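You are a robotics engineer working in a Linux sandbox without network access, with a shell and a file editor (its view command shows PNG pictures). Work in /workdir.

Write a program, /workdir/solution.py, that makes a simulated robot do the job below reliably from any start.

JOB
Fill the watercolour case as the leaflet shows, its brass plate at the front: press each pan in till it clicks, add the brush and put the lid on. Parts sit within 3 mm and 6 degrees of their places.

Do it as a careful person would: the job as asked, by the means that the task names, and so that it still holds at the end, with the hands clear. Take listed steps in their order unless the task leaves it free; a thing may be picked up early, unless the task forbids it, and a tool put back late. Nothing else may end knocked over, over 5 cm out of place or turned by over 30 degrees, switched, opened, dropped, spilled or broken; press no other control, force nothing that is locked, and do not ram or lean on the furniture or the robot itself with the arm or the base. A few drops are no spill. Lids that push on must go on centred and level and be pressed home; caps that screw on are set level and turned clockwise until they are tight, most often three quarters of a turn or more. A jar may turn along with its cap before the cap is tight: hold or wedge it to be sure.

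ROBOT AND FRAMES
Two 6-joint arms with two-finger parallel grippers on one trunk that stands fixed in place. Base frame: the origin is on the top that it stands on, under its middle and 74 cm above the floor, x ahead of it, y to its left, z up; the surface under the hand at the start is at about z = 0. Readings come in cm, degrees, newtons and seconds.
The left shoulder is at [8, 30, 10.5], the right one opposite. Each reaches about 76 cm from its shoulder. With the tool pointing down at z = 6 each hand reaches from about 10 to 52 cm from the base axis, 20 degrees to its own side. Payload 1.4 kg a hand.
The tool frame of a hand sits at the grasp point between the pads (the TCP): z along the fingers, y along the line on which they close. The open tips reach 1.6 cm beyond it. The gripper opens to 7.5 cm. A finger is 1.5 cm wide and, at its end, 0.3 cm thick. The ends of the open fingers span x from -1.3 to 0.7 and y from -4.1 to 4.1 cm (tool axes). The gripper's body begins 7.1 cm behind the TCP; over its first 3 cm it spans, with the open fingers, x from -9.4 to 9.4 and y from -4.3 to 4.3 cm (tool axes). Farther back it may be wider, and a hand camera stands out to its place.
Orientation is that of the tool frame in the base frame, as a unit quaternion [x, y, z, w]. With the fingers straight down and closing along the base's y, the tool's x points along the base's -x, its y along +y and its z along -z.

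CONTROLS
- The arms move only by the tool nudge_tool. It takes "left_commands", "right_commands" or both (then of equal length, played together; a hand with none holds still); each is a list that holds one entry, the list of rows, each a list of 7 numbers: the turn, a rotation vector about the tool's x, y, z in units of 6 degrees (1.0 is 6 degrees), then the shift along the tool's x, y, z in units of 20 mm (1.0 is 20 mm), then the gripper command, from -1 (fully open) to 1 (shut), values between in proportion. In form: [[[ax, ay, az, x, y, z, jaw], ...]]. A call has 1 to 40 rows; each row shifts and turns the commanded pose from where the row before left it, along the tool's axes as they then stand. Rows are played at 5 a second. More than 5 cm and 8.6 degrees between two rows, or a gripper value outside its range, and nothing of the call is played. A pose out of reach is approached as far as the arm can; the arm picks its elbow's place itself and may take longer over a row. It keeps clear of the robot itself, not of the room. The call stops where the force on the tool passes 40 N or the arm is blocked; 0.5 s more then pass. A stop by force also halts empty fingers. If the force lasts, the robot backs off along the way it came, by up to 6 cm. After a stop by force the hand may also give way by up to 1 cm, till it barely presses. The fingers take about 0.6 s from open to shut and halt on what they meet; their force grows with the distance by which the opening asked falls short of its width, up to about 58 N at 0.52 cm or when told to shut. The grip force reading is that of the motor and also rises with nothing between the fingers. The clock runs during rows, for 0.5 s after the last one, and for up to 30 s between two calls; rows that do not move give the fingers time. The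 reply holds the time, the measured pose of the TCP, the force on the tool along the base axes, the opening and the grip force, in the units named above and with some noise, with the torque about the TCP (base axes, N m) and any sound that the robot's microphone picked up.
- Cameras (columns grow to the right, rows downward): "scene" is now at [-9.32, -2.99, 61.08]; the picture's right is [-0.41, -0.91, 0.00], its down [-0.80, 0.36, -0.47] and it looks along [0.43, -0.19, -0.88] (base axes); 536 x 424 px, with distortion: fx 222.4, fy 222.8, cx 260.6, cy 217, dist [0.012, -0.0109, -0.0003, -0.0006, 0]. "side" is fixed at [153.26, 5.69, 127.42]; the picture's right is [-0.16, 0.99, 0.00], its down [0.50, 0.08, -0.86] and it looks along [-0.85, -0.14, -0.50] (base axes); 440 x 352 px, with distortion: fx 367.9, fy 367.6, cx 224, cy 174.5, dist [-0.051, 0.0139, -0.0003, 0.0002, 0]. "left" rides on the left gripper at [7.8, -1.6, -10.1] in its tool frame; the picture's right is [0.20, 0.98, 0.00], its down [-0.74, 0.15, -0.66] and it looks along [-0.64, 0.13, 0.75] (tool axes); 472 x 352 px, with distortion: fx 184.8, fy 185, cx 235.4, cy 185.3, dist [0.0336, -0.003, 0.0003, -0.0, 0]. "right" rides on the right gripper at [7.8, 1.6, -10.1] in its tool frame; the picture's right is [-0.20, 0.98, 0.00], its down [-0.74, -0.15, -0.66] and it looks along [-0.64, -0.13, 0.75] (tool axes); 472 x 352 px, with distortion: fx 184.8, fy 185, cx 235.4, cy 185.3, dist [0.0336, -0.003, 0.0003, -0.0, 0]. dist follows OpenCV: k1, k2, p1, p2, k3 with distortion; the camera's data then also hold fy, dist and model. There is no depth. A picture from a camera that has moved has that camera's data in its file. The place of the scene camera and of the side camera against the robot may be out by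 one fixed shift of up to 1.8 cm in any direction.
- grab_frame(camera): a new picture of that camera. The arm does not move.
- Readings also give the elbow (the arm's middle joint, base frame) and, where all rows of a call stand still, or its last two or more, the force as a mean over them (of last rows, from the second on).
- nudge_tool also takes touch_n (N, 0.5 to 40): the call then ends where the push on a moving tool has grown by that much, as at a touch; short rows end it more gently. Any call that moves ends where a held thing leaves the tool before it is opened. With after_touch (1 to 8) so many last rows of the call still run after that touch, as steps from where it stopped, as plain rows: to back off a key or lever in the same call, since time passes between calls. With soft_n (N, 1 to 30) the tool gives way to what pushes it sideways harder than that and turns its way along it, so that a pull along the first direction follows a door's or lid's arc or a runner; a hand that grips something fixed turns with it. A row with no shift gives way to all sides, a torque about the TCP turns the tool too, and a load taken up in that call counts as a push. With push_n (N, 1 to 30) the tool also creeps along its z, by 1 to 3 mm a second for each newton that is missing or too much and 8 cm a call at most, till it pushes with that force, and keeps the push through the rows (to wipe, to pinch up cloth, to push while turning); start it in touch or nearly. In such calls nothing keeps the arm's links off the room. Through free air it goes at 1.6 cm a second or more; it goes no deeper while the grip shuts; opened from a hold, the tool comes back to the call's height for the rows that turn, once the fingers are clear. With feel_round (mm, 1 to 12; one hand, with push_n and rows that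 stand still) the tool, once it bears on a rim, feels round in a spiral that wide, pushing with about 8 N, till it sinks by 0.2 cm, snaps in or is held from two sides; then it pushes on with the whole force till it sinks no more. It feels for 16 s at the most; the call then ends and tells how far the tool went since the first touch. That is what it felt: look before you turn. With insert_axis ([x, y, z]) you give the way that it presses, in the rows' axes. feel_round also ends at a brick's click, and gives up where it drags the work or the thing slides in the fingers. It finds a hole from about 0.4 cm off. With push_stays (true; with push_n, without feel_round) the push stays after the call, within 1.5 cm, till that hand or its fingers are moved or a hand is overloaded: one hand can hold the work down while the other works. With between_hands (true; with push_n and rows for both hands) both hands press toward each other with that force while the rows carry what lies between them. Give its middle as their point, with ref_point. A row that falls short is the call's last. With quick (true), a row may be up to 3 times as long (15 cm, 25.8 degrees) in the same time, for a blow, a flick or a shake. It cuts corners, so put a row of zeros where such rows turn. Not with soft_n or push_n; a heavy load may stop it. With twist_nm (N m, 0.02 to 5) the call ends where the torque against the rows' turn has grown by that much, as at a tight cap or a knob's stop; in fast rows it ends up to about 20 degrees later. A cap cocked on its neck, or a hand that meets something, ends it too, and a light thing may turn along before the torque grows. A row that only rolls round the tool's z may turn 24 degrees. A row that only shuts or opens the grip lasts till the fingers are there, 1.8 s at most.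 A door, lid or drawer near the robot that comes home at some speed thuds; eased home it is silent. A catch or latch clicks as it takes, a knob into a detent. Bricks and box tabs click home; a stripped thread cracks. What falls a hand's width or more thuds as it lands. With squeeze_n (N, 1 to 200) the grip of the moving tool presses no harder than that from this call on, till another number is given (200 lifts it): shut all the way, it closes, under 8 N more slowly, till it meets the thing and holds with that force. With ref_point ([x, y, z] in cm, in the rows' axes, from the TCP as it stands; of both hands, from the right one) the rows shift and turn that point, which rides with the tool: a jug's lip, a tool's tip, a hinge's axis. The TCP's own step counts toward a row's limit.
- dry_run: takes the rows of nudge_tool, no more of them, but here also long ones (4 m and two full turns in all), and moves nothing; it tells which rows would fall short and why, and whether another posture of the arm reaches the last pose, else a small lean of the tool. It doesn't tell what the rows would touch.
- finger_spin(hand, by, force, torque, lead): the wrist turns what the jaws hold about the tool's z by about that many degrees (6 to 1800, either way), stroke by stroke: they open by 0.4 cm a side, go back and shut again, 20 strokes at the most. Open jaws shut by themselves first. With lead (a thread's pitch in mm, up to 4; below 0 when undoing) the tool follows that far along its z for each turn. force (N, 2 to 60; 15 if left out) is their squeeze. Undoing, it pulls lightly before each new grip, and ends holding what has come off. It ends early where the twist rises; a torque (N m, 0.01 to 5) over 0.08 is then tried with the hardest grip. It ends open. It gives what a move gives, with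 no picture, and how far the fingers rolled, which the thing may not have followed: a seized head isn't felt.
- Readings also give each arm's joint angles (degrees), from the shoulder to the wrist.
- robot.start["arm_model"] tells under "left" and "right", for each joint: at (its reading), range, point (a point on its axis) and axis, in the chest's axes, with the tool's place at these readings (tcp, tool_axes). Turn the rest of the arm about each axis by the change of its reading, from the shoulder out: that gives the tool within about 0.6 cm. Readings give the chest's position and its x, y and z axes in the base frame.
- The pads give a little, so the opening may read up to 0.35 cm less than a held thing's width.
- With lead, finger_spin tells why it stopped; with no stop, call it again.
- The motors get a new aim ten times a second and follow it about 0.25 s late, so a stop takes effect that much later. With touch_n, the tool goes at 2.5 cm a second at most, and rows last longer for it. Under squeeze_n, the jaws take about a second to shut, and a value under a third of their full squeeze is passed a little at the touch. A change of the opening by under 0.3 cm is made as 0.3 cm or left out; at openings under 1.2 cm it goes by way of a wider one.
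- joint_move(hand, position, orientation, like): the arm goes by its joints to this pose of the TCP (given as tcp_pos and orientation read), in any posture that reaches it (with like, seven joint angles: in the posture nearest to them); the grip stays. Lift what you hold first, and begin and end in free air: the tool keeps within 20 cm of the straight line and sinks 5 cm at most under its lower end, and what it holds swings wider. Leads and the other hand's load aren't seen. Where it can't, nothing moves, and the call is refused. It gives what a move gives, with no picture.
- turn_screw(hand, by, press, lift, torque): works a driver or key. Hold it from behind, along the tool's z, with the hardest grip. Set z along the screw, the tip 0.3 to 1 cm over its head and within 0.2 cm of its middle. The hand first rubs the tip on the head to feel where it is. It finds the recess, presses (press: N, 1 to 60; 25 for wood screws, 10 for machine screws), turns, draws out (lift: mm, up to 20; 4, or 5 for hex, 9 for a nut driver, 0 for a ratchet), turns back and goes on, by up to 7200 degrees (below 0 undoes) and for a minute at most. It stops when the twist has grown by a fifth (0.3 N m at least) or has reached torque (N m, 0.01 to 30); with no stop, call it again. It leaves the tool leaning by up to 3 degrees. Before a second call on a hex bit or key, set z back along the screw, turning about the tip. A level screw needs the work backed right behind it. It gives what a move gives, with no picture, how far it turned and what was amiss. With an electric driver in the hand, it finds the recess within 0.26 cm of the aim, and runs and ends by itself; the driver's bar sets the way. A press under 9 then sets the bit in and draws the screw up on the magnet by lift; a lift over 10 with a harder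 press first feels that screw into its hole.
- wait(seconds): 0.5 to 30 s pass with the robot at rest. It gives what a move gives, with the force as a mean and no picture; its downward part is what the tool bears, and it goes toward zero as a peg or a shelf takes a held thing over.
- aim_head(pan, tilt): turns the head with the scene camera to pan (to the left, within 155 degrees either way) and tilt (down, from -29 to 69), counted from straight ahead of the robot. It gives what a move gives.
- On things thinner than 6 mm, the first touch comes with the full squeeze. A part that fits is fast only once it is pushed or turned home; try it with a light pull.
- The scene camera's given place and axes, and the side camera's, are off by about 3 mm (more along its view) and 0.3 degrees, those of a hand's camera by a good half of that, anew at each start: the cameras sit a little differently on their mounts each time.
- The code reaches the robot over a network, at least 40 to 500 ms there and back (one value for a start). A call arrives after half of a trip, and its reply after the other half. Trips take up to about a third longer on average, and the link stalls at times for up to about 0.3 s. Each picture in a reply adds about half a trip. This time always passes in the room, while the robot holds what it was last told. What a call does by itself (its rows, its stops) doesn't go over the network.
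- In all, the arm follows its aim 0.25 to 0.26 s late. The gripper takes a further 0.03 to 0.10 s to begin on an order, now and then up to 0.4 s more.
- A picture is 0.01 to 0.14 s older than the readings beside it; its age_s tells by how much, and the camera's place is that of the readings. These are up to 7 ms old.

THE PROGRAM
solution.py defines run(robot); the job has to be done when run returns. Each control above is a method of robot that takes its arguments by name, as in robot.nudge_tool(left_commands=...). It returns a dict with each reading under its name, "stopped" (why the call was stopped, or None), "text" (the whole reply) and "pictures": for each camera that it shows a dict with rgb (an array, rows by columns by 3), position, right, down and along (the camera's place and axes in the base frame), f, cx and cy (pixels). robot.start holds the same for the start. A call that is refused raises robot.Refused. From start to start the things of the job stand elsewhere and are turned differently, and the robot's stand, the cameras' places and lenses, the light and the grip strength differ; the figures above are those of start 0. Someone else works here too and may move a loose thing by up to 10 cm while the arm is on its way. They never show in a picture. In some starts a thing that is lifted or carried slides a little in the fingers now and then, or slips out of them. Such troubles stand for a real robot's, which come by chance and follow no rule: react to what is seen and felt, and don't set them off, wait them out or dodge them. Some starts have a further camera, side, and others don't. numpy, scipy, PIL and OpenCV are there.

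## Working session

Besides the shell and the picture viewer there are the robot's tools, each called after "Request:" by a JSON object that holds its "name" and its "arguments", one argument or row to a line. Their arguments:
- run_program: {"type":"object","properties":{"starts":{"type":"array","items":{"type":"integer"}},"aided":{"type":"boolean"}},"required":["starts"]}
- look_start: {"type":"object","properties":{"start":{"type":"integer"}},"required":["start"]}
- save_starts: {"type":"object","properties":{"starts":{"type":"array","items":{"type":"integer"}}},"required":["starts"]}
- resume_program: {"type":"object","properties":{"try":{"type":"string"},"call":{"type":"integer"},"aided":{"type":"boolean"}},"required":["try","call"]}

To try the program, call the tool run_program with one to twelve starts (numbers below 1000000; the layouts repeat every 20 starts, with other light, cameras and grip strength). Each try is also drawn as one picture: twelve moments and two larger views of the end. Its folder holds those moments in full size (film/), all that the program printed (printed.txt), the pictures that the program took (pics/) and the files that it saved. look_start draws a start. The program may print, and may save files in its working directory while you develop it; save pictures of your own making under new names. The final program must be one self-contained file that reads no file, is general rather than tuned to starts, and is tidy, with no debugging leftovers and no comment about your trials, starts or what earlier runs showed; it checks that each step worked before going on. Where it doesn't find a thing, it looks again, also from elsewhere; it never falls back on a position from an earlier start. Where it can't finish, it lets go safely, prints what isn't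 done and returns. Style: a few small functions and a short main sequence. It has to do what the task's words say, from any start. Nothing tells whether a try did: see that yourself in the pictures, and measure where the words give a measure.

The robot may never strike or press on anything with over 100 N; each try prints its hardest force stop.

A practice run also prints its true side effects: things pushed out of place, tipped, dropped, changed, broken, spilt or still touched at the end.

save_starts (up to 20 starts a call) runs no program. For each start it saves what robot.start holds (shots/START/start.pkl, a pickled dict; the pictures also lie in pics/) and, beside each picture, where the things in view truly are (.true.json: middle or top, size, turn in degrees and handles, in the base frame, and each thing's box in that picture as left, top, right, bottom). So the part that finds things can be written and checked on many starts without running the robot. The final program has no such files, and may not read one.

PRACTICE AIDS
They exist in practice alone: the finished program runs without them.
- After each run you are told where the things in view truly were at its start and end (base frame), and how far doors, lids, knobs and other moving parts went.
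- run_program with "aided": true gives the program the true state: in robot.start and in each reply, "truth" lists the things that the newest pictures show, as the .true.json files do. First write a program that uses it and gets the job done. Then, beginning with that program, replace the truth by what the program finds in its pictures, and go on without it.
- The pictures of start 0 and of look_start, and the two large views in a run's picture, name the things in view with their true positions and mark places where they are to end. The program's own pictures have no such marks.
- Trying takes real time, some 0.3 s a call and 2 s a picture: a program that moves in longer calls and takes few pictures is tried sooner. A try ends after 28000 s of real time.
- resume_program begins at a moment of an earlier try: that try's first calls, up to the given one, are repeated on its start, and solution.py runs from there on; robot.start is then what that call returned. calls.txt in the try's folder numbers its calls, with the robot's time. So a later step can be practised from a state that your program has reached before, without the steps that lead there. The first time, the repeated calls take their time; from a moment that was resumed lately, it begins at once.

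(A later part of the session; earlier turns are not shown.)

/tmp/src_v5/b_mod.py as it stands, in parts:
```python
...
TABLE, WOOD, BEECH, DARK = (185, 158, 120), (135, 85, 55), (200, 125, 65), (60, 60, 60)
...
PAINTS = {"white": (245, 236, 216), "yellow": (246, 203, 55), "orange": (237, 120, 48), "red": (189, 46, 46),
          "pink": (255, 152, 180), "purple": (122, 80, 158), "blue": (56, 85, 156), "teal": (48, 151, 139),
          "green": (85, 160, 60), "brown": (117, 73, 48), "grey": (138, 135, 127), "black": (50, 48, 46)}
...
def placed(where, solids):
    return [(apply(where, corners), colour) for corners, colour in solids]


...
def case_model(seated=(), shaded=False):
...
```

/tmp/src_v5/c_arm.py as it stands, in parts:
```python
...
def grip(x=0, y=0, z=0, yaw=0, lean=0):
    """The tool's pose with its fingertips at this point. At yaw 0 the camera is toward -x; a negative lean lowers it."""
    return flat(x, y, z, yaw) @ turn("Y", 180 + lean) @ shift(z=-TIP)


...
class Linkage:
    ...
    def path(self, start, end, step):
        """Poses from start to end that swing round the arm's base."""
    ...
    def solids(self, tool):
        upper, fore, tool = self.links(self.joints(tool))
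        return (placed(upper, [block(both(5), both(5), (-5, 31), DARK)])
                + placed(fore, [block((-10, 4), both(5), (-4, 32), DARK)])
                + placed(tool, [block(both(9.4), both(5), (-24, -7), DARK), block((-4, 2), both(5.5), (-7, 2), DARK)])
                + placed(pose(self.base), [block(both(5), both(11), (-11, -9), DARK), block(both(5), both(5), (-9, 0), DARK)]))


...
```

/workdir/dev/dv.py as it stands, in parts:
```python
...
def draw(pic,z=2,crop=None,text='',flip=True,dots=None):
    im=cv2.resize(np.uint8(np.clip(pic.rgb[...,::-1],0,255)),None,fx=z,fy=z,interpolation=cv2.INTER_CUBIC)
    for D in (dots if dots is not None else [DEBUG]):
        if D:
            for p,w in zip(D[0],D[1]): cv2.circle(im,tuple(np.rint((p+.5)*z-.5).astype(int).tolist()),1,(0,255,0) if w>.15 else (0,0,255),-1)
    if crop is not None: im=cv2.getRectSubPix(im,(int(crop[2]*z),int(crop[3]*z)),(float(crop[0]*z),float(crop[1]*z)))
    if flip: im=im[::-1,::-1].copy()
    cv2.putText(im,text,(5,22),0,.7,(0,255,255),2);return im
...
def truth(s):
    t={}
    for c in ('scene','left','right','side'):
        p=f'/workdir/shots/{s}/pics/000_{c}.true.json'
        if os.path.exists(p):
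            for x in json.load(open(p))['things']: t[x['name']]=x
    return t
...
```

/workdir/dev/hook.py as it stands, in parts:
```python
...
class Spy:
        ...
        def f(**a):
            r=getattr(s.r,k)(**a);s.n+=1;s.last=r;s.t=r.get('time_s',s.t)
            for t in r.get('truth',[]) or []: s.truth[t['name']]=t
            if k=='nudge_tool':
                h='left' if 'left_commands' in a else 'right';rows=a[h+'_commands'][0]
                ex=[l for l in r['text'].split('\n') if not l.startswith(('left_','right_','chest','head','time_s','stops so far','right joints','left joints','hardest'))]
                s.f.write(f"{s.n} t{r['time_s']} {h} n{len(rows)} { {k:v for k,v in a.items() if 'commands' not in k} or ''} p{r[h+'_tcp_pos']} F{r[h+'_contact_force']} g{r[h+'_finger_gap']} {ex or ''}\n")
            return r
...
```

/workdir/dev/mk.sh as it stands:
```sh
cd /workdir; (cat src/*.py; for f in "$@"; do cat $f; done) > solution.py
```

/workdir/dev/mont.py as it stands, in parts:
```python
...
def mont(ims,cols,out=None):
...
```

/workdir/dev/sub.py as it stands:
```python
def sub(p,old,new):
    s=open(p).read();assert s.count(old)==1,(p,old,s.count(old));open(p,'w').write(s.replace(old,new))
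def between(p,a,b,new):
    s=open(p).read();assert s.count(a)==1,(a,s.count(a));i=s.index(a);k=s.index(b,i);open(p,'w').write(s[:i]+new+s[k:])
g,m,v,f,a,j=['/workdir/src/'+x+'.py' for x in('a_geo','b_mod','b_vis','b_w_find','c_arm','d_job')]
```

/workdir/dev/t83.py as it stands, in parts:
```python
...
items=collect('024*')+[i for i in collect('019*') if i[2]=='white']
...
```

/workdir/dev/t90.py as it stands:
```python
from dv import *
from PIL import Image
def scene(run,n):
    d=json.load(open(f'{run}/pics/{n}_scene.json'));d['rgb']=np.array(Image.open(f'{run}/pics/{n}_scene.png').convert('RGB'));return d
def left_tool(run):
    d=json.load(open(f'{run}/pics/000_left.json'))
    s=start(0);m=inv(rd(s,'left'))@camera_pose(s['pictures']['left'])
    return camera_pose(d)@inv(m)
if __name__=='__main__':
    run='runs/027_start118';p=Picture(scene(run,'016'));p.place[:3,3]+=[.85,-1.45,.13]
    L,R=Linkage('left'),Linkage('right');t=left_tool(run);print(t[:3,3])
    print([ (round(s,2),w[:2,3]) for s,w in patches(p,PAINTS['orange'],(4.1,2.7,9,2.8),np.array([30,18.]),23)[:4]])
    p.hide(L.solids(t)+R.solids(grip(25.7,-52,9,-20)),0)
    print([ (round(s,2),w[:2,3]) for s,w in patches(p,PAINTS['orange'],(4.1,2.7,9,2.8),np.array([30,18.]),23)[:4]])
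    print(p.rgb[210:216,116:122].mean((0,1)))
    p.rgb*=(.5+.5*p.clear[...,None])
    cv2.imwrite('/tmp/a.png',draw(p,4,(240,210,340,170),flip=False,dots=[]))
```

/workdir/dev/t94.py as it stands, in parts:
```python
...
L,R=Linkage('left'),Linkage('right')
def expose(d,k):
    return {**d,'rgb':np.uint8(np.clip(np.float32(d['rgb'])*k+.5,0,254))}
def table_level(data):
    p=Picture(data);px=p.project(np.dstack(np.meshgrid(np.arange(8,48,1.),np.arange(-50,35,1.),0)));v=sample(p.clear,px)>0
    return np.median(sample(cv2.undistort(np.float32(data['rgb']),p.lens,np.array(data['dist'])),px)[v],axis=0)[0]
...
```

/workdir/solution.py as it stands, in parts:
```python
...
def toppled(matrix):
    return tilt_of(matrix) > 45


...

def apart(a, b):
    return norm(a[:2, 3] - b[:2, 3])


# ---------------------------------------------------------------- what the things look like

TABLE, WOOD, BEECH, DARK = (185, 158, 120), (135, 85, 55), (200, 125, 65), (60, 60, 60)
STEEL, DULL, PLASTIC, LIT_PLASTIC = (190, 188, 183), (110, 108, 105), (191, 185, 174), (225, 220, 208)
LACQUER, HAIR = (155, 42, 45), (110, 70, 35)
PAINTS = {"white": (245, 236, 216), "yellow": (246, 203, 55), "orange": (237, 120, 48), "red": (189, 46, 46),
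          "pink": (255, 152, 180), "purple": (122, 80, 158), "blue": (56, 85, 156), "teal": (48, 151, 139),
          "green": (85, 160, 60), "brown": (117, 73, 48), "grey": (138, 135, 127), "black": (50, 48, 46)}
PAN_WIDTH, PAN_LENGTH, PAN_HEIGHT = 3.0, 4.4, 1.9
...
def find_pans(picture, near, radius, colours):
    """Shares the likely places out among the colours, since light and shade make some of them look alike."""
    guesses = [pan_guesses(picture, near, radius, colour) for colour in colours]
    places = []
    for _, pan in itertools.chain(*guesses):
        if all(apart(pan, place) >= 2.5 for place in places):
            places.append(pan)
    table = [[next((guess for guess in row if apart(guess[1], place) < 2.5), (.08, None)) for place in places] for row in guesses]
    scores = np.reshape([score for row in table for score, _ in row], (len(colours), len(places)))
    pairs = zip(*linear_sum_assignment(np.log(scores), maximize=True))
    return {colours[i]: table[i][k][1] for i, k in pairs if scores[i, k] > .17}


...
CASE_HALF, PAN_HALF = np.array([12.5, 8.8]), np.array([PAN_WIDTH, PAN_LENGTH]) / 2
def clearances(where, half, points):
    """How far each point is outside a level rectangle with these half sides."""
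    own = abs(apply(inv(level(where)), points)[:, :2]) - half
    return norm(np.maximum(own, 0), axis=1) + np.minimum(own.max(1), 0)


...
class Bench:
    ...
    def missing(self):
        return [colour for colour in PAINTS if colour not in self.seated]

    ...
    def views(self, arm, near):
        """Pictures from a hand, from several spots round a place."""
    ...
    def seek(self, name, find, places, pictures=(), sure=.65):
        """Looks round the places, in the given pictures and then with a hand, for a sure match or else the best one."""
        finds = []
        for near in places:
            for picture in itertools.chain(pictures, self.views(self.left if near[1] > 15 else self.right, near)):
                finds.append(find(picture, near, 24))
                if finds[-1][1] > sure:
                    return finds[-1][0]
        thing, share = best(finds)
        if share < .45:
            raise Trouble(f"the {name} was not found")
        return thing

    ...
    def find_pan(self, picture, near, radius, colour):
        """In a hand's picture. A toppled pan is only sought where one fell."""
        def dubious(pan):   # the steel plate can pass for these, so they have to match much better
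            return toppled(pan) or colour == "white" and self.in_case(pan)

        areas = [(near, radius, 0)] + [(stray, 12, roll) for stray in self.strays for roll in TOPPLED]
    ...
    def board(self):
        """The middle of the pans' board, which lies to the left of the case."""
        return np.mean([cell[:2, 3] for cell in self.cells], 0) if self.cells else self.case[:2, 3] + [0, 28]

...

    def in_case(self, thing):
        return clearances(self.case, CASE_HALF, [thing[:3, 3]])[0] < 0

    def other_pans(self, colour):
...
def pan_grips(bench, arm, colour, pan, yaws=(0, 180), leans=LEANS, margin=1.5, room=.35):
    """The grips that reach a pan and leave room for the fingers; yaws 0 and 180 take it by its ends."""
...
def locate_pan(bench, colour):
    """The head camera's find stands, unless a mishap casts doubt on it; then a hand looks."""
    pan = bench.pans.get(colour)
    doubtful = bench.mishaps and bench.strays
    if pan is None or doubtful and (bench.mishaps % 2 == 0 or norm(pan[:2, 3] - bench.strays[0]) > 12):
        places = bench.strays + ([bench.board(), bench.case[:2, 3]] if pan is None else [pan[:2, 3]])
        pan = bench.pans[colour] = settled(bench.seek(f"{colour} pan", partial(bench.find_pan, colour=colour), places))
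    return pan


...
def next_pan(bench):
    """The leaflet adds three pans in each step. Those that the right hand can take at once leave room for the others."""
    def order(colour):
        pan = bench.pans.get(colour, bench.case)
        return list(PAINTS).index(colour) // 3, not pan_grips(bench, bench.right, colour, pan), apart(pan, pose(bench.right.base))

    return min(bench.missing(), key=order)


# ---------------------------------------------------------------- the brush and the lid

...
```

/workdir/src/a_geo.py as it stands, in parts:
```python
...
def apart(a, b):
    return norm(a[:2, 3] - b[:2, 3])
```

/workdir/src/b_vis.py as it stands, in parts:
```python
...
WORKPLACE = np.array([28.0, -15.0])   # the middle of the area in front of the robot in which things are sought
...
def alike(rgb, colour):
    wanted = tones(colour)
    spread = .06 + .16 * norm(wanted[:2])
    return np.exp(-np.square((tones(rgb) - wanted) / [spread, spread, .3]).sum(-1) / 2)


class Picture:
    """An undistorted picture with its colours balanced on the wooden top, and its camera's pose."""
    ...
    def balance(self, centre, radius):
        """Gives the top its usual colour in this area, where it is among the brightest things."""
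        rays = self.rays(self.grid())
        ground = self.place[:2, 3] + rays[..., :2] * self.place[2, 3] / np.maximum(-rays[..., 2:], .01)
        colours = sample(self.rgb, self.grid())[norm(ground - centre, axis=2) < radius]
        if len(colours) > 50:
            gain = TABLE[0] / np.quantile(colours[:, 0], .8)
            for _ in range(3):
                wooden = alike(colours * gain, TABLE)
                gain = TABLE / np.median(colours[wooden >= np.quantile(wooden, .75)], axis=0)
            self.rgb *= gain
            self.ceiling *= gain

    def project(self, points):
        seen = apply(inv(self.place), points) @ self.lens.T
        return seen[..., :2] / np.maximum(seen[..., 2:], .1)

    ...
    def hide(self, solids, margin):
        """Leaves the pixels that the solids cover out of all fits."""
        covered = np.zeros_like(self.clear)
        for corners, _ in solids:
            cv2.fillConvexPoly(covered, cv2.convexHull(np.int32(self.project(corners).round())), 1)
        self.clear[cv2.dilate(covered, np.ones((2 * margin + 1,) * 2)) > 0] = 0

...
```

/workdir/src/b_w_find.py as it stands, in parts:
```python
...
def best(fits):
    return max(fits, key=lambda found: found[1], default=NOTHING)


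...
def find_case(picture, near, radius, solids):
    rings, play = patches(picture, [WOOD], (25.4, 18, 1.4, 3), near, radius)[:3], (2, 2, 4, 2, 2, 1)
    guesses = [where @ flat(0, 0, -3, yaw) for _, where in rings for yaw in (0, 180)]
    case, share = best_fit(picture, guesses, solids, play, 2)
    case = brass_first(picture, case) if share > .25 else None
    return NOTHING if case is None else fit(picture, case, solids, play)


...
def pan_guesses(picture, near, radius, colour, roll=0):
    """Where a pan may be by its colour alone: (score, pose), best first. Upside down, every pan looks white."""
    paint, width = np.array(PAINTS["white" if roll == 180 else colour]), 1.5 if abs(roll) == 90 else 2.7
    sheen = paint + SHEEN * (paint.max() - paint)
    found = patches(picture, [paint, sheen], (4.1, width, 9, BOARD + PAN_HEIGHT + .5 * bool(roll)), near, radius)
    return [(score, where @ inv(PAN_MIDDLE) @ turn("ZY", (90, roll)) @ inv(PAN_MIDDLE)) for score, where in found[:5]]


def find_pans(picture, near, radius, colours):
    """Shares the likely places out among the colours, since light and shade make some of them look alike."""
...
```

```bash
cd /workdir && awk '/> add_pan.*brown/{p=1} p' runs/033_start215/trace.txt | grep -v "miss\|fit 4 q0.[0-4]" | cut -c1-120 | head -12; echo; awk '/INJECT/{p=1} p' runs/033_start63/trace.txt | grep -v "miss\|fit 4 q0.[0-4]" | cut -c1-135 | head -60
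```

```text
# > add_pan 379 brown
380 t572.5 right n19  p[26.3, -52.48, 10.75] F[-1.8, 2.8, -1.1] g5.4 
  # find_case [29.07 -19.60 -0.81 | -89.8 t1.8] q0.48
  # > take_pan 381 brown [-0.17 0.00 2.69 | 180.0 t174.0]
    # > approach_pan 381 brown [-0.17 0.00 2.69 | 180.0 t174.0]
382 t578.3 right n19  p[22.85, -5.32, 7.4] F[0.2, 1.0, 1.3] g5.8 
      # look 383 right [22.63 -5.76 7.30 | -90.2 t174.4] off [-0.22  0.69 -0.6   1.77 -0.36 -0.12]
      # fit 4 q0.55 [21.91 -6.38 0.42 | 91.2 t0.7] d [-0.62 -0.3   1.22 -0.8   0.84 -0.48]
      # fit 4 q0.61 [21.89 -6.41 0.44 | 92.0 t0.8] d [ 0.45  0.7  -7.98  0.21  0.17 -0.46]
384 t580.0 right n4  p[22.27, -6.19, 5.8] F[2.4, 3.0, 0.4] g5.8 
      # look 385 right [22.09 -6.63 5.73 | -88.2 t174.1] off [-0.22  0.69 -0.6   1.77 -0.36 -0.12]
      # fit 4 q0.59 [21.92 -6.51 0.37 | 91.8 t0.2] d [-0.21  0.04 -0.18 -0.1  -0.03 -0.06]

    # INJECT drop yellow w [40.89 -15.13 10.54 | -111.6 t111.1] ([41.2, -14.7, 3.0], -9.0, 91) rel (array([-5.51,  4.09,  3.  ]), 90.0,
    # TROUBLE fit_in injected drop
    # truth fit_in yellow w ([41.2, -14.7, 3.0], -9.0, 91) rel (array([-5.51,  4.09,  3.  ]), 90.0, 91)
  # TROUBLE add_pan injected drop
  # truth add_pan yellow w ([41.2, -14.7, 3.0], -9.0, 91) rel (array([-5.51,  4.09,  3.  ]), 90.0, 91)
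# > let_go 29
30 t55.6 right n1  p[40.86, -15.13, 10.54] F[4.0, -0.8, 0.0] g1.2 
31 t57.1 right n4  p[40.61, -15.2, 12.5] F[-0.6, 1.3, -1.4] g1.2 
# > add_pan 31 yellow
32 t61.9 right n20  p[25.8, -52.04, 10.44] F[0.3, -0.1, 1.0] g1.2 
  # find_case [36.33 -19.56 -0.01 | -98.7 t0.0] q0.77
34 t68.0 right n17  p[40.78, -14.93, 11.52] F[-4.2, -1.8, -2.5] g1.2 
  # look 35 right [40.81 -14.91 11.66 | -156.9 t177.5] off [ 0.14 -0.28  0.13 -0.25  0.28 -0.18]
  # fit 4 q0.86 [41.78 -13.69 2.79 | -1.3 t92.4] d [ 0.98  2.32  6.65 -0.44  0.08 -0.29]
  # fit 4 q0.91 [41.67 -13.72 2.81 | -13.3 t90.7] d [-0.41 -1.58 -0.81 -0.02 -0.09  0.06]
  # fit 4 q0.71 [40.63 -15.90 3.29 | 171.8 t88.1] d [-1.21  1.83 -8.34  0.94 -0.25 -0.28]
  # fit 4 q0.71 [40.61 -15.90 3.36 | 174.4 t87.6] d [-0.06  0.52 -0.37  0.07 -0.02 -0.01]
  # fit 4 q0.70 [35.89 -19.98 2.64 | -10.6 t171.8] d [-0.02  8.26 10.57 -0.07  0.82  0.66]
  # fit 4 q0.70 [35.89 -20.00 2.61 | -10.7 t171.7] d [-0.18  0.1   0.01 -0.    0.01  0.03]
  # fit 4 q0.59 [37.38 -11.93 2.80 | -10.7 t173.4] d [-0.12  6.62  0.67  0.1   0.08  0.5 ]
  # fit 4 q0.58 [37.34 -12.11 2.78 | -10.8 t169.6] d [-0.18  3.81  0.18 -0.01  0.18  0.02]
  # fit 4 q0.51 [34.90 -25.23 2.69 | -10.5 t172.3] d [-0.18  7.28  0.29  0.13  0.08  0.6 ]
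  # fit 4 q0.57 [42.07 -13.99 3.62 | 70.4 t175.5] d [ 0.08  4.51  9.57 -0.79  0.26 -0.32]
  # fit 4 q0.58 [42.06 -14.01 3.67 | 70.2 t174.5] d [ 0.14  0.94  0.25 -0.02 -0.01 -0.05]
  # > bring_pan_near 35 yellow
    # > take_pan 35 yellow [-1.31 0.00 0.18 | 0.0 t55.0]
      # > approach_pan 35 yellow [-1.31 0.00 0.18 | 0.0 t55.0]
36 t73.1 right n17  p[25.95, -51.97, 10.45] F[2.6, -2.1, 1.0] g1.2 
37 t78.0 left n21  p[41.4, -13.63, 8.38] F[-0.4, 1.2, -0.3] g5.81 
        # look 38 left [41.11 -13.59 8.40 | 62.7 t142.9] off [0. 0. 0. 0. 0. 0.]
        # fit 4 q0.83 [41.39 -14.24 2.96 | -14.1 t90.9] d [ 1.06  0.03  0.85 -0.17 -0.06  0.58]
        # fit 4 q0.83 [41.39 -14.24 2.96 | -12.2 t91.1] d [ 0.33  0.2  -0.15 -0.   -0.    0.  ]
        # fit 4 q0.57 [41.51 -14.43 2.92 | 64.2 t93.0] d [-4.72  2.98 -0.63 -0.57 -1.   -2.07]
        # fit 4 q0.63 [41.50 -14.35 2.96 | 16.9 t93.0] d [-6.27  0.11  3.06 -0.03 -0.06 -0.06]
        # fit 4 q0.51 [38.20 -11.66 3.02 | -11.9 t178.9] d [ 1.12  0.16  1.9  -0.41  0.35  0.28]
39 t80.0 left n4  p[41.23, -14.4, 6.85] F[0.9, 0.3, 1.0] g5.81 
        # look 40 left [40.98 -14.36 6.91 | 63.2 t145.1] off [0. 0. 0. 0. 0. 0.]
        # fit 4 q0.84 [41.47 -14.36 2.94 | -11.2 t91.3] d [-0.04  0.15  0.18  0.03  0.11  0.08]
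41 t81.6 left n3  p[41.52, -14.67, 5.74] F[0.5, -0.3, 2.4] g5.81 
        # look 42 left [41.23 -14.61 5.81 | 63.0 t145.5] off [0. 0. 0. 0. 0. 0.]
        # fit 4 q0.78 [41.46 -14.27 3.00 | -10.6 t91.3] d [-0.04  0.08  0.08 -0.06 -0.03 -0.07]
      # < approach_pan [41.46 -14.27 3.00 | -10.6 t91.3]
43 t83.0 left n4  p[41.4, -14.21, 3.82] F[-3.1, 2.8, 0.9] g5.81 ['stopped in row 3 (left hand): the force on the tool passed its limit 
      # TROUBLE take_pan stopped in row 3 (left hand): the force on the tool passed its limit at 40 N (the readings are from after the 
    # TROUBLE bring_pan_near stopped in row 3 (left hand): the force on the tool passed its limit at 40 N (the readings are from after 
    # truth bring_pan_near yellow w ([41.2, -14.7, 3.0], -9.0, 91) rel (array([-5.51,  4.09,  3.  ]), 90.0, 91)
  # TROUBLE add_pan stopped in row 3 (left hand): the force on the tool passed its limit at 40 N (the readings are from after the stop)
  # truth add_pan yellow w ([41.2, -14.7, 3.0], -9.0, 91) rel (array([-5.51,  4.09,  3.  ]), 90.0, 91)
# > let_go 43
# > add_pan 43 yellow
44 t84.9 left n6  p[41.06, -13.95, 7.36] F[0.7, -0.5, -0.1] g5.81 
45 t89.8 left n21  p[39.58, 29.1, 11.02] F[4.6, -1.0, 0.9] g5.81 
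  # find_case [36.33 -19.56 -0.01 | -98.7 t0.1] q0.78
47 t96.0 right n18  p[41.8, -13.59, 11.74] F[-4.5, -1.5, -1.5] g1.2 
  # look 48 right [41.83 -13.55 11.86 | -155.5 t175.7] off [ 0.14 -0.28  0.13 -0.25  0.28 -0.18]
  # fit 4 q0.88 [41.82 -13.58 2.68 | 11.2 t93.4] d [ 1.01  3.38  5.48 -0.33  0.06 -0.28]
  # fit 4 q0.90 [41.88 -13.56 2.65 | 12.6 t94.5] d [ 0.13  1.03  1.27  0.04  0.05 -0.03]
  # fit 4 q0.70 [40.64 -15.71 3.21 | -162.7 t85.1] d [-0.49  4.84 -6.3   0.86 -0.32 -0.22]
  # fit 4 q0.71 [40.59 -15.75 3.33 | 178.2 t86.5] d [-0.53 -1.47 -3.64  0.13 -0.02 -0.05]
  # fit 4 q0.53 [35.93 -19.81 2.58 | -10.3 t177.4] d [ 0.47  2.52 10.32 -0.08  0.76  0.72]
```

```bash
cd /workdir && cat > dev/t102.py <<'E'
from t94 import *
ims=[]
for run,k,n,cs in (('runs/033_start215',1.24,-3,('brown',)),('runs/033_start63',1,-1,('yellow',))):
    n=sorted((f[:-10] for f in os.listdir(run+'/pics') if f.endswith('scene.png')),key=int)[n]
    p=Picture(expose(scene(run,n),k));p.hide(L.solids(left_tool(run)),0)
    case,q=find_case(p,WORKPLACE,24,case_model([c for c in PAINTS if c!='brown'] if k>1 else []));p.hide(placed(case,case_model()),3);near=np.array([34,8.]);p.balance(near,15)
    print(case[:3,3],q)
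    for c in cs: print(c,[(round(float(a),2),b[:2,3]) for a,b in pan_guesses(p,near,23,c)])
    p.rgb*=(.6+.4*p.clear[...,None]);px=p.project([33,2,2]);ims.append(draw(p,3,(px[0],px[1],200,150),flip=False,dots=[]))
mont(ims,2,'/tmp/a.png')
E
python3 dev/t102.py
```

```text
[ 31.58 -19.51  -1.08] 0.476457399103139
brown [(0.51, array([31.  , -5.33])), (0.49, array([26.67, -5.33])), (0.48, array([34.33, 19.  ])), (0.28, array([19.  , 13.33])), (0.28, array([19.  ,  9.33]))]
[ 35.67 -20.67  -0.08] 0.7878228782287823
yellow []
```

View /tmp/a.png

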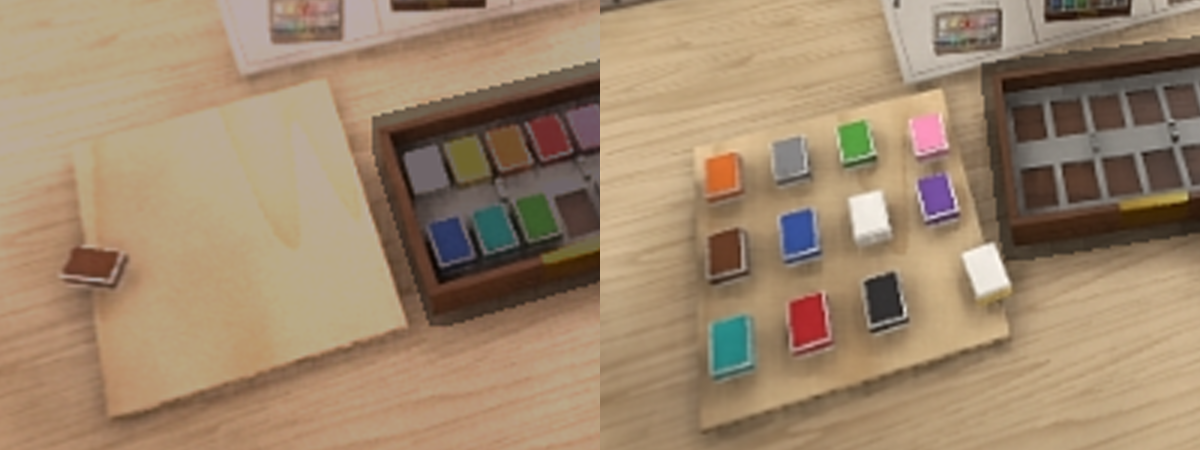

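```bash
cd /workdir && awk '/INJECT/{p=1} p' runs/033_start63/trace.txt | grep -E "> add_pan|TROUBLE add|truth bring|truth add|look|fit 4 q(0.[6-9]|1)|> take_pan" | cut -c1-125 | sed -n '45,112p' | grep -v "t8[0-9]\.\|| -10\.[0-9] t1[67]" | head -52
```

```text
        # fit 4 q0.90 [41.44 -13.54 3.09 | -3.7 t91.7] d [ 0.04  0.18  0.48 -0.03 -0.13 -0.15]
        # look 56 right [40.82 -15.27 6.28 | -106.1 t147.2] off [ 0.14 -0.28  0.13 -0.25  0.28 -0.18]
        # fit 4 q0.88 [41.46 -13.54 3.06 | -6.2 t91.4] d [-0.01 -0.23  0.21  0.03  0.01 -0.  ]
  # truth bring_pan_near yellow w ([41.7, -14.3, 3.0], -9.0, 91) rel (array([-5.98,  4.52,  3.  ]), 90.0, 91)
  # look 69 right [41.77 -14.13 12.07 | -155.9 t176.0] off [ 0.14 -0.28  0.13 -0.25  0.28 -0.18]
  # fit 4 q0.92 [42.04 -13.21 3.07 | -6.7 t91.0] d [-0.64  1.06  4.6  -0.72 -0.22 -0.25]
  # fit 4 q0.90 [42.02 -13.22 3.11 | -9.1 t91.0] d [ 0.03 -0.06  0.75 -0.04 -0.01  0.01]
  # look 71 right [41.71 -14.22 11.18 | 134.0 t179.3] off [ 0.14 -0.28  0.13 -0.25  0.28 -0.18]
  # fit 4 q0.66 [36.36 -19.08 3.18 | -11.1 t177.6] d [-0.93  2.19 11.11 -0.14  0.66  0.12]
  # fit 4 q0.63 [36.28 -19.46 3.18 | -11.2 t177.3] d [-0.47  0.18  0.13 -0.    0.39  0.  ]
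  # fit 4 q0.64 [35.18 -25.05 3.18 | -11.1 t177.9] d [-0.68  1.97  1.1  -0.14  1.01  0.12]
  # fit 4 q0.64 [35.16 -25.20 3.09 | -11.0 t177.1] d [-0.01  0.84 -0.07 -0.    0.15  0.09]
  # look 73 right [42.09 -14.10 11.96 | -86.4 t179.3] off [ 0.14 -0.28  0.13 -0.25  0.28 -0.18]
  # fit 4 q0.98 [41.96 -13.26 2.77 | -19.4 t90.0] d [ 0.07  0.2   0.25 -0.06  0.01  0.02]
    # > take_pan 73 yellow [-1.39 0.00 0.30 | 0.0 t60.0]
        # look 76 left [41.70 -13.49 8.09 | 63.9 t146.1] off [0. 0. 0. 0. 0. 0.]
        # fit 4 q0.87 [41.93 -13.42 3.11 | -9.4 t91.4] d [ 0.19  1.45  0.66 -0.34  0.07  0.16]
        # fit 4 q0.87 [41.93 -13.42 3.11 | -9.3 t91.5] d [ 0.11  0.01 -0.05  0.    0.    0.  ]
        # look 78 left [41.19 -15.24 5.37 | 64.6 t146.9] off [0. 0. 0. 0. 0. 0.]
        # look 80 left [41.44 -15.36 5.73 | 64.1 t146.4] off [0. 0. 0. 0. 0. 0.]
  # truth bring_pan_near yellow w ([26.9, -2.9, 1.9], 94.0, 180) rel (array([-14.93, -11.88,   1.9 ]), -167.0, 180)
  # look 99 right [26.63 -0.36 11.29 | -125.2 t179.5] off [ 0.14 -0.28  0.13 -0.25  0.28 -0.18]
  # fit 4 q0.97 [26.69 -2.93 2.94 | -87.9 t178.9] d [-0.23  1.07 -2.13  0.05 -0.05  0.36]
  # fit 4 q0.99 [26.70 -2.92 2.92 | -87.8 t178.6] d [-0.08  0.29 -0.06 -0.01 -0.01  0.02]
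  # look 101 right [27.04 -0.64 11.48 | 164.7 t179.4] off [ 0.14 -0.28  0.13 -0.25  0.28 -0.18]
  # fit 4 q0.98 [27.06 -2.99 2.80 | -87.6 t178.1] d [ 0.55 -1.8   7.61  0.12 -0.06  0.5 ]
  # fit 4 q0.99 [27.07 -2.99 2.78 | -87.6 t179.0] d [-0.23  0.82 -0.02  0.   -0.01  0.03]
  # fit 4 q0.77 [32.32 -9.51 3.16 | 79.7 t179.0] d [-0.1   1.03  0.29  0.04  0.    0.14]
  # fit 4 q0.80 [32.31 -9.54 3.12 | 79.6 t178.5] d [-0.04  0.46  0.06 -0.03 -0.    0.04]
  # look 103 right [27.21 -0.34 11.92 | -55.6 t178.9] off [ 0.14 -0.28  0.13 -0.25  0.28 -0.18]
  # fit 4 q0.96 [26.71 -2.96 2.89 | -87.5 t179.5] d [ 0.42 -0.25  7.5  -0.23 -0.11  0.41]
  # fit 4 q0.94 [26.71 -2.97 2.92 | -87.7 t178.8] d [ 0.72 -0.24  0.18  0.01 -0.   -0.02]
  # look 105 right [21.77 -2.53 11.34 | -120.0 t179.3] off [ 0.14 -0.28  0.13 -0.25  0.28 -0.18]
  # fit 4 q0.99 [27.08 -3.15 2.79 | -87.7 t179.4] d [-0.56  0.2  -2.3  -0.07 -0.43  0.51]
  # fit 4 q0.99 [27.08 -3.14 2.77 | -87.7 t179.3] d [-0.08  0.01 -0.02 -0.   -0.01  0.01]
  # look 107 right [34.78 -2.01 11.71 | -135.7 t175.6] off [ 0.14 -0.28  0.13 -0.25  0.28 -0.18]
  # fit 4 q0.99 [26.94 -2.63 2.99 | -87.1 t177.6] d [-2.28 -0.63  7.05 -0.26 -0.    0.31]
  # fit 4 q0.99 [26.94 -2.63 2.99 | -86.8 t176.3] d [-1.19 -0.78 -0.26  0.01 -0.01 -0.  ]
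  # look 109 right [25.50 4.72 11.41 | -120.1 t176.5] off [ 0.14 -0.28  0.13 -0.25  0.28 -0.18]
  # fit 4 q0.98 [26.49 -2.87 3.08 | -87.7 t179.0] d [-0.09 -0.96 -2.31 -0.   -0.18  0.22]
  # fit 4 q0.98 [26.49 -2.87 3.07 | -87.7 t178.9] d [-0.26 -0.06  0.    0.   -0.    0.  ]
  # look 111 right [26.70 -10.57 11.63 | -136.8 t179.6] off [ 0.14 -0.28  0.13 -0.25  0.28 -0.18]
  # fit 4 q0.95 [27.34 -2.79 2.58 | -88.3 t178.1] d [ 0.79  1.7  -1.74 -0.42 -0.36  0.72]
  # fit 4 q0.97 [27.33 -2.79 2.59 | -88.4 t177.2] d [ 0.39  0.87  0.14 -0.    0.01 -0.01]
  # look 113 right [30.12 1.68 11.88 | -127.5 t175.4] off [ 0.14 -0.28  0.13 -0.25  0.28 -0.18]
  # fit 4 q0.97 [26.56 -2.70 3.10 | -87.3 t177.4] d [-1.02 -2.44  7.31 -0.19  0.05  0.2 ]
  # fit 4 q0.97 [26.56 -2.70 3.10 | -87.3 t177.3] d [-0.1  -0.06  0.01  0.   -0.    0.  ]
  # look 115 right [30.52 1.75 11.26 | 163.0 t179.1] off [ 0.14 -0.28  0.13 -0.25  0.28 -0.18]
  # fit 4 q0.96 [26.94 -2.89 2.80 | -87.9 t179.8] d [-0.21  0.11 -2.11  0.34  0.04  0.5 ]
  # fit 4 q0.95 [26.99 -2.93 2.70 | -88.1 t179.2] d [-0.63 -0.13  0.2   0.05 -0.05  0.11]
  # look 117 right [30.25 1.88 11.55 | -57.7 t179.9] off [ 0.14 -0.28  0.13 -0.25  0.28 -0.18]
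  # fit 4 q0.98 [26.62 -2.89 2.98 | -87.5 t179.3] d [ 0.65 -0.23  7.46  0.    0.02  0.32]
```

```bash
cd /workdir && python3 - <<'E'
import sys;sys.path.insert(0,'dev')
from sub import *
sub(v,'''                wooden = alike(colours * gain, TABLE)
''','''                wooden = alike(colours * gain, TABLE) * np.where((colours > .98 * self.ceiling).any(1), .2, 1)
''')
E
cat > dev/t103.py <<'E'
# late-stage head pictures at other exposures against the natural result
from t94 import *
import glob,dv
runs=[r for r in sorted(glob.glob('runs/02[57]*')+glob.glob('runs/03[123]*')) if not any(x in r for x in('027_start118','031_start203','start6','start7'))]
def pans_of(d,run,case,colours,near,rad):
    p=Picture(d);p.hide(L.solids(left_tool(run)),0);p.hide(placed(case,case_model()),3)
    if rad: p.balance(near,rad)
    got={c:pan_guesses(p,near,23,c) for c in colours};pg=dv.pan_guesses;dv.pan_guesses=lambda p,n,r,c:got[c];r=find_pans(p,near,23,colours);dv.pan_guesses=pg
    return r,{c:(lambda sc:(sc,sc-max([a for a,b in got[c] if apart(b,r[c])>2.5],default=0)))([a for a,b in got[c] if b is r[c]][0]) for c in r}
res={}
for run in runs:
    sc=sorted((f[:-10] for f in os.listdir(run+'/pics') if f.endswith('scene.png')),key=int);s=int(run.split('start')[1]);t=truth(s%20)
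    near=np.mean([t[c+' watercolour pan']['centre'][:2] for c in PAINTS],0)
    for n in (sc[len(sc)//2],sc[-7]):
        d=scene(run,n);p=Picture(d);p.hide(L.solids(left_tool(run))+R.solids(grip(25.7,-52,9,-20)),0)
        case,q=best(find_case(p,WORKPLACE,24,case_model(list(PAINTS)[:k])) for k in(6,10))
        if case is None: print('nocase',run,n);continue
        ref,sc0=pans_of(d,run,case,list(PAINTS)[6:],near,15);loose=[c for c in ref if sc0[c][0]>.42]
        for lv,rad in eval(sys.argv[1]):
            r,m=pans_of(expose(d,lv/table_level(d)) if lv else d,run,case,loose,near,rad);out=res.setdefault((lv,rad),[])
            for c in loose: out.append((round(float(m[c][1]),2) if c in r and apart(r[c],ref[c])<2 else -9,s,c))
for k,o in res.items(): print(k,len(o),' '.join(':'.join(map(str,b)) for b in sorted(o)[:9]))
E
export OMP_NUM_THREADS=1 OPENBLAS_NUM_THREADS=1
timeout 570 python3 dev/t103.py '[(0,0),(0,15),(220,15)]' > /tmp/o1.txt & timeout 570 python3 dev/t103.py '[(240,0),(240,15),(220,0)]' > /tmp/o2.txt; wait; cat /tmp/o1.txt /tmp/o2.txt
```

```text
(0, 0) 267 -9:203:grey 0.17:203:grey 0.19:203:brown 0.19:203:brown 0.2:114:black 0.31:118:brown 0.32:110:brown 0.32:116:black 0.33:104:brown
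(0, 15) 267 0.11:110:grey 0.13:110:grey 0.25:30:grey 0.25:114:black 0.26:115:brown 0.26:119:grey 0.26:217:brown 0.26:217:brown 0.27:203:grey
(220, 15) 267 0.06:110:grey 0.07:110:grey 0.09:118:grey 0.18:114:black 0.22:203:brown 0.25:200:grey 0.26:118:brown 0.28:203:brown 0.29:200:grey
(240, 0) 267 0.11:114:black 0.3:110:grey 0.3:116:black 0.3:116:black 0.31:110:grey 0.35:115:brown 0.35:118:brown 0.37:115:brown 0.37:215:brown
(240, 15) 267 0.09:118:grey 0.1:110:grey 0.11:114:black 0.22:110:grey 0.26:118:brown 0.28:116:black 0.29:116:black 0.31:111:grey 0.33:203:brown
(220, 0) 267 0.18:114:black 0.31:203:brown 0.32:110:brown 0.32:110:grey 0.32:116:black 0.32:116:black 0.33:110:grey 0.34:104:brown 0.34:115:brown
```

```bash
cd /workdir && python3 - <<'E'
import sys;sys.path.insert(0,'dev')
from sub import *
sub(j,'''        def dubious(pan):   # the steel plate can pass for these, so they have to match much better
            return toppled(pan) or colour == "white" and self.in_case(pan)
''','''        def dubious(pan):   # parts of the case can pass for these, so they have to match much better
            return toppled(pan) or colour in ("white", "brown") and self.in_case(pan, 2)
''')
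sub(j,'''    def in_case(self, thing):
        return clearances(self.case, CASE_HALF, [thing[:3, 3]])[0] < 0
''','''    def in_case(self, thing, margin=0):
        return clearances(self.case, CASE_HALF, [thing[:3, 3]])[0] < margin
''')
sub(j,'''        places = bench.strays + ([bench.board(), bench.case[:2, 3]] if pan is None else [pan[:2, 3]])
''','''        places = bench.strays + ([] if pan is None else [pan[:2, 3]]) + [bench.board(), bench.case[:2, 3]]
''')
sub(j,'''        for near in places:
            for picture in itertools.chain(pictures, self.views(self.left if near[1] > 15 else self.right, near)):
''','''        for near in distinct(places, 6):
            for picture in itertools.chain(pictures, self.views(self.left if near[1] > 15 else self.right, near)):
''')
sub(g,'''def apart(a, b):
    return norm(a[:2, 3] - b[:2, 3])
''','''def apart(a, b):
    return norm(a[:2, 3] - b[:2, 3])


def distinct(points, distance):
    """The points without those that lie near an earlier one."""
    kept = []
    for point in points:
        if all(norm(point - other) >= distance for other in kept):
            kept.append(point)
    return kept
''')
between(f,'    places = []\n','    scores = np.reshape','''    places = distinct([pan[:2, 3] for _, pan in itertools.chain(*guesses)], 2.5)
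    table = [[next((guess for guess in row if norm(guess[1][:2, 3] - place) < 2.5), (.08, None)) for place in places]
             for row in guesses]
''')
between(j,'    def order(colour):','# ---------------------------------------------------------------- the brush and the lid','''    def order(colour):
        return list(PAINTS).index(colour) // 3, not pan_grips(bench, bench.right, colour, bench.pans.get(colour, bench.case))

    return min(bench.missing(), key=order)


''')
E
sh dev/mk.sh; awk 'length>128{print FILENAME": "FNR": "length}' solution.py; python3 - <<'E'
import ast,re
src=open('/workdir/solution.py').read();t=ast.parse(src)
names=[n.name for n in ast.walk(t) if isinstance(n,(ast.FunctionDef,ast.ClassDef))]+[x.id for n in t.body if isinstance(n,ast.Assign) for x in ast.walk(n.targets[0]) if isinstance(x,ast.Name)]
print([n for n in names if len(re.findall(r'\b'+n+r'\b',src))<2],len(src.split('\n')))
E
sed -n '/^def locate_pan/,/^def pick_pan/p' solution.py
```

```text
['run'] 1375
def locate_pan(bench, colour):
    """The head camera's find stands, unless a mishap casts doubt on it; then a hand looks."""
    pan = bench.pans.get(colour)
    doubtful = bench.mishaps and bench.strays
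    if pan is None or doubtful and (bench.mishaps % 2 == 0 or norm(pan[:2, 3] - bench.strays[0]) > 12):
        places = bench.strays + ([] if pan is None else [pan[:2, 3]]) + [bench.board(), bench.case[:2, 3]]
        pan = bench.pans[colour] = settled(bench.seek(f"{colour} pan", partial(bench.find_pan, colour=colour), places))
    return pan


def pick_pan(bench, colour):
```

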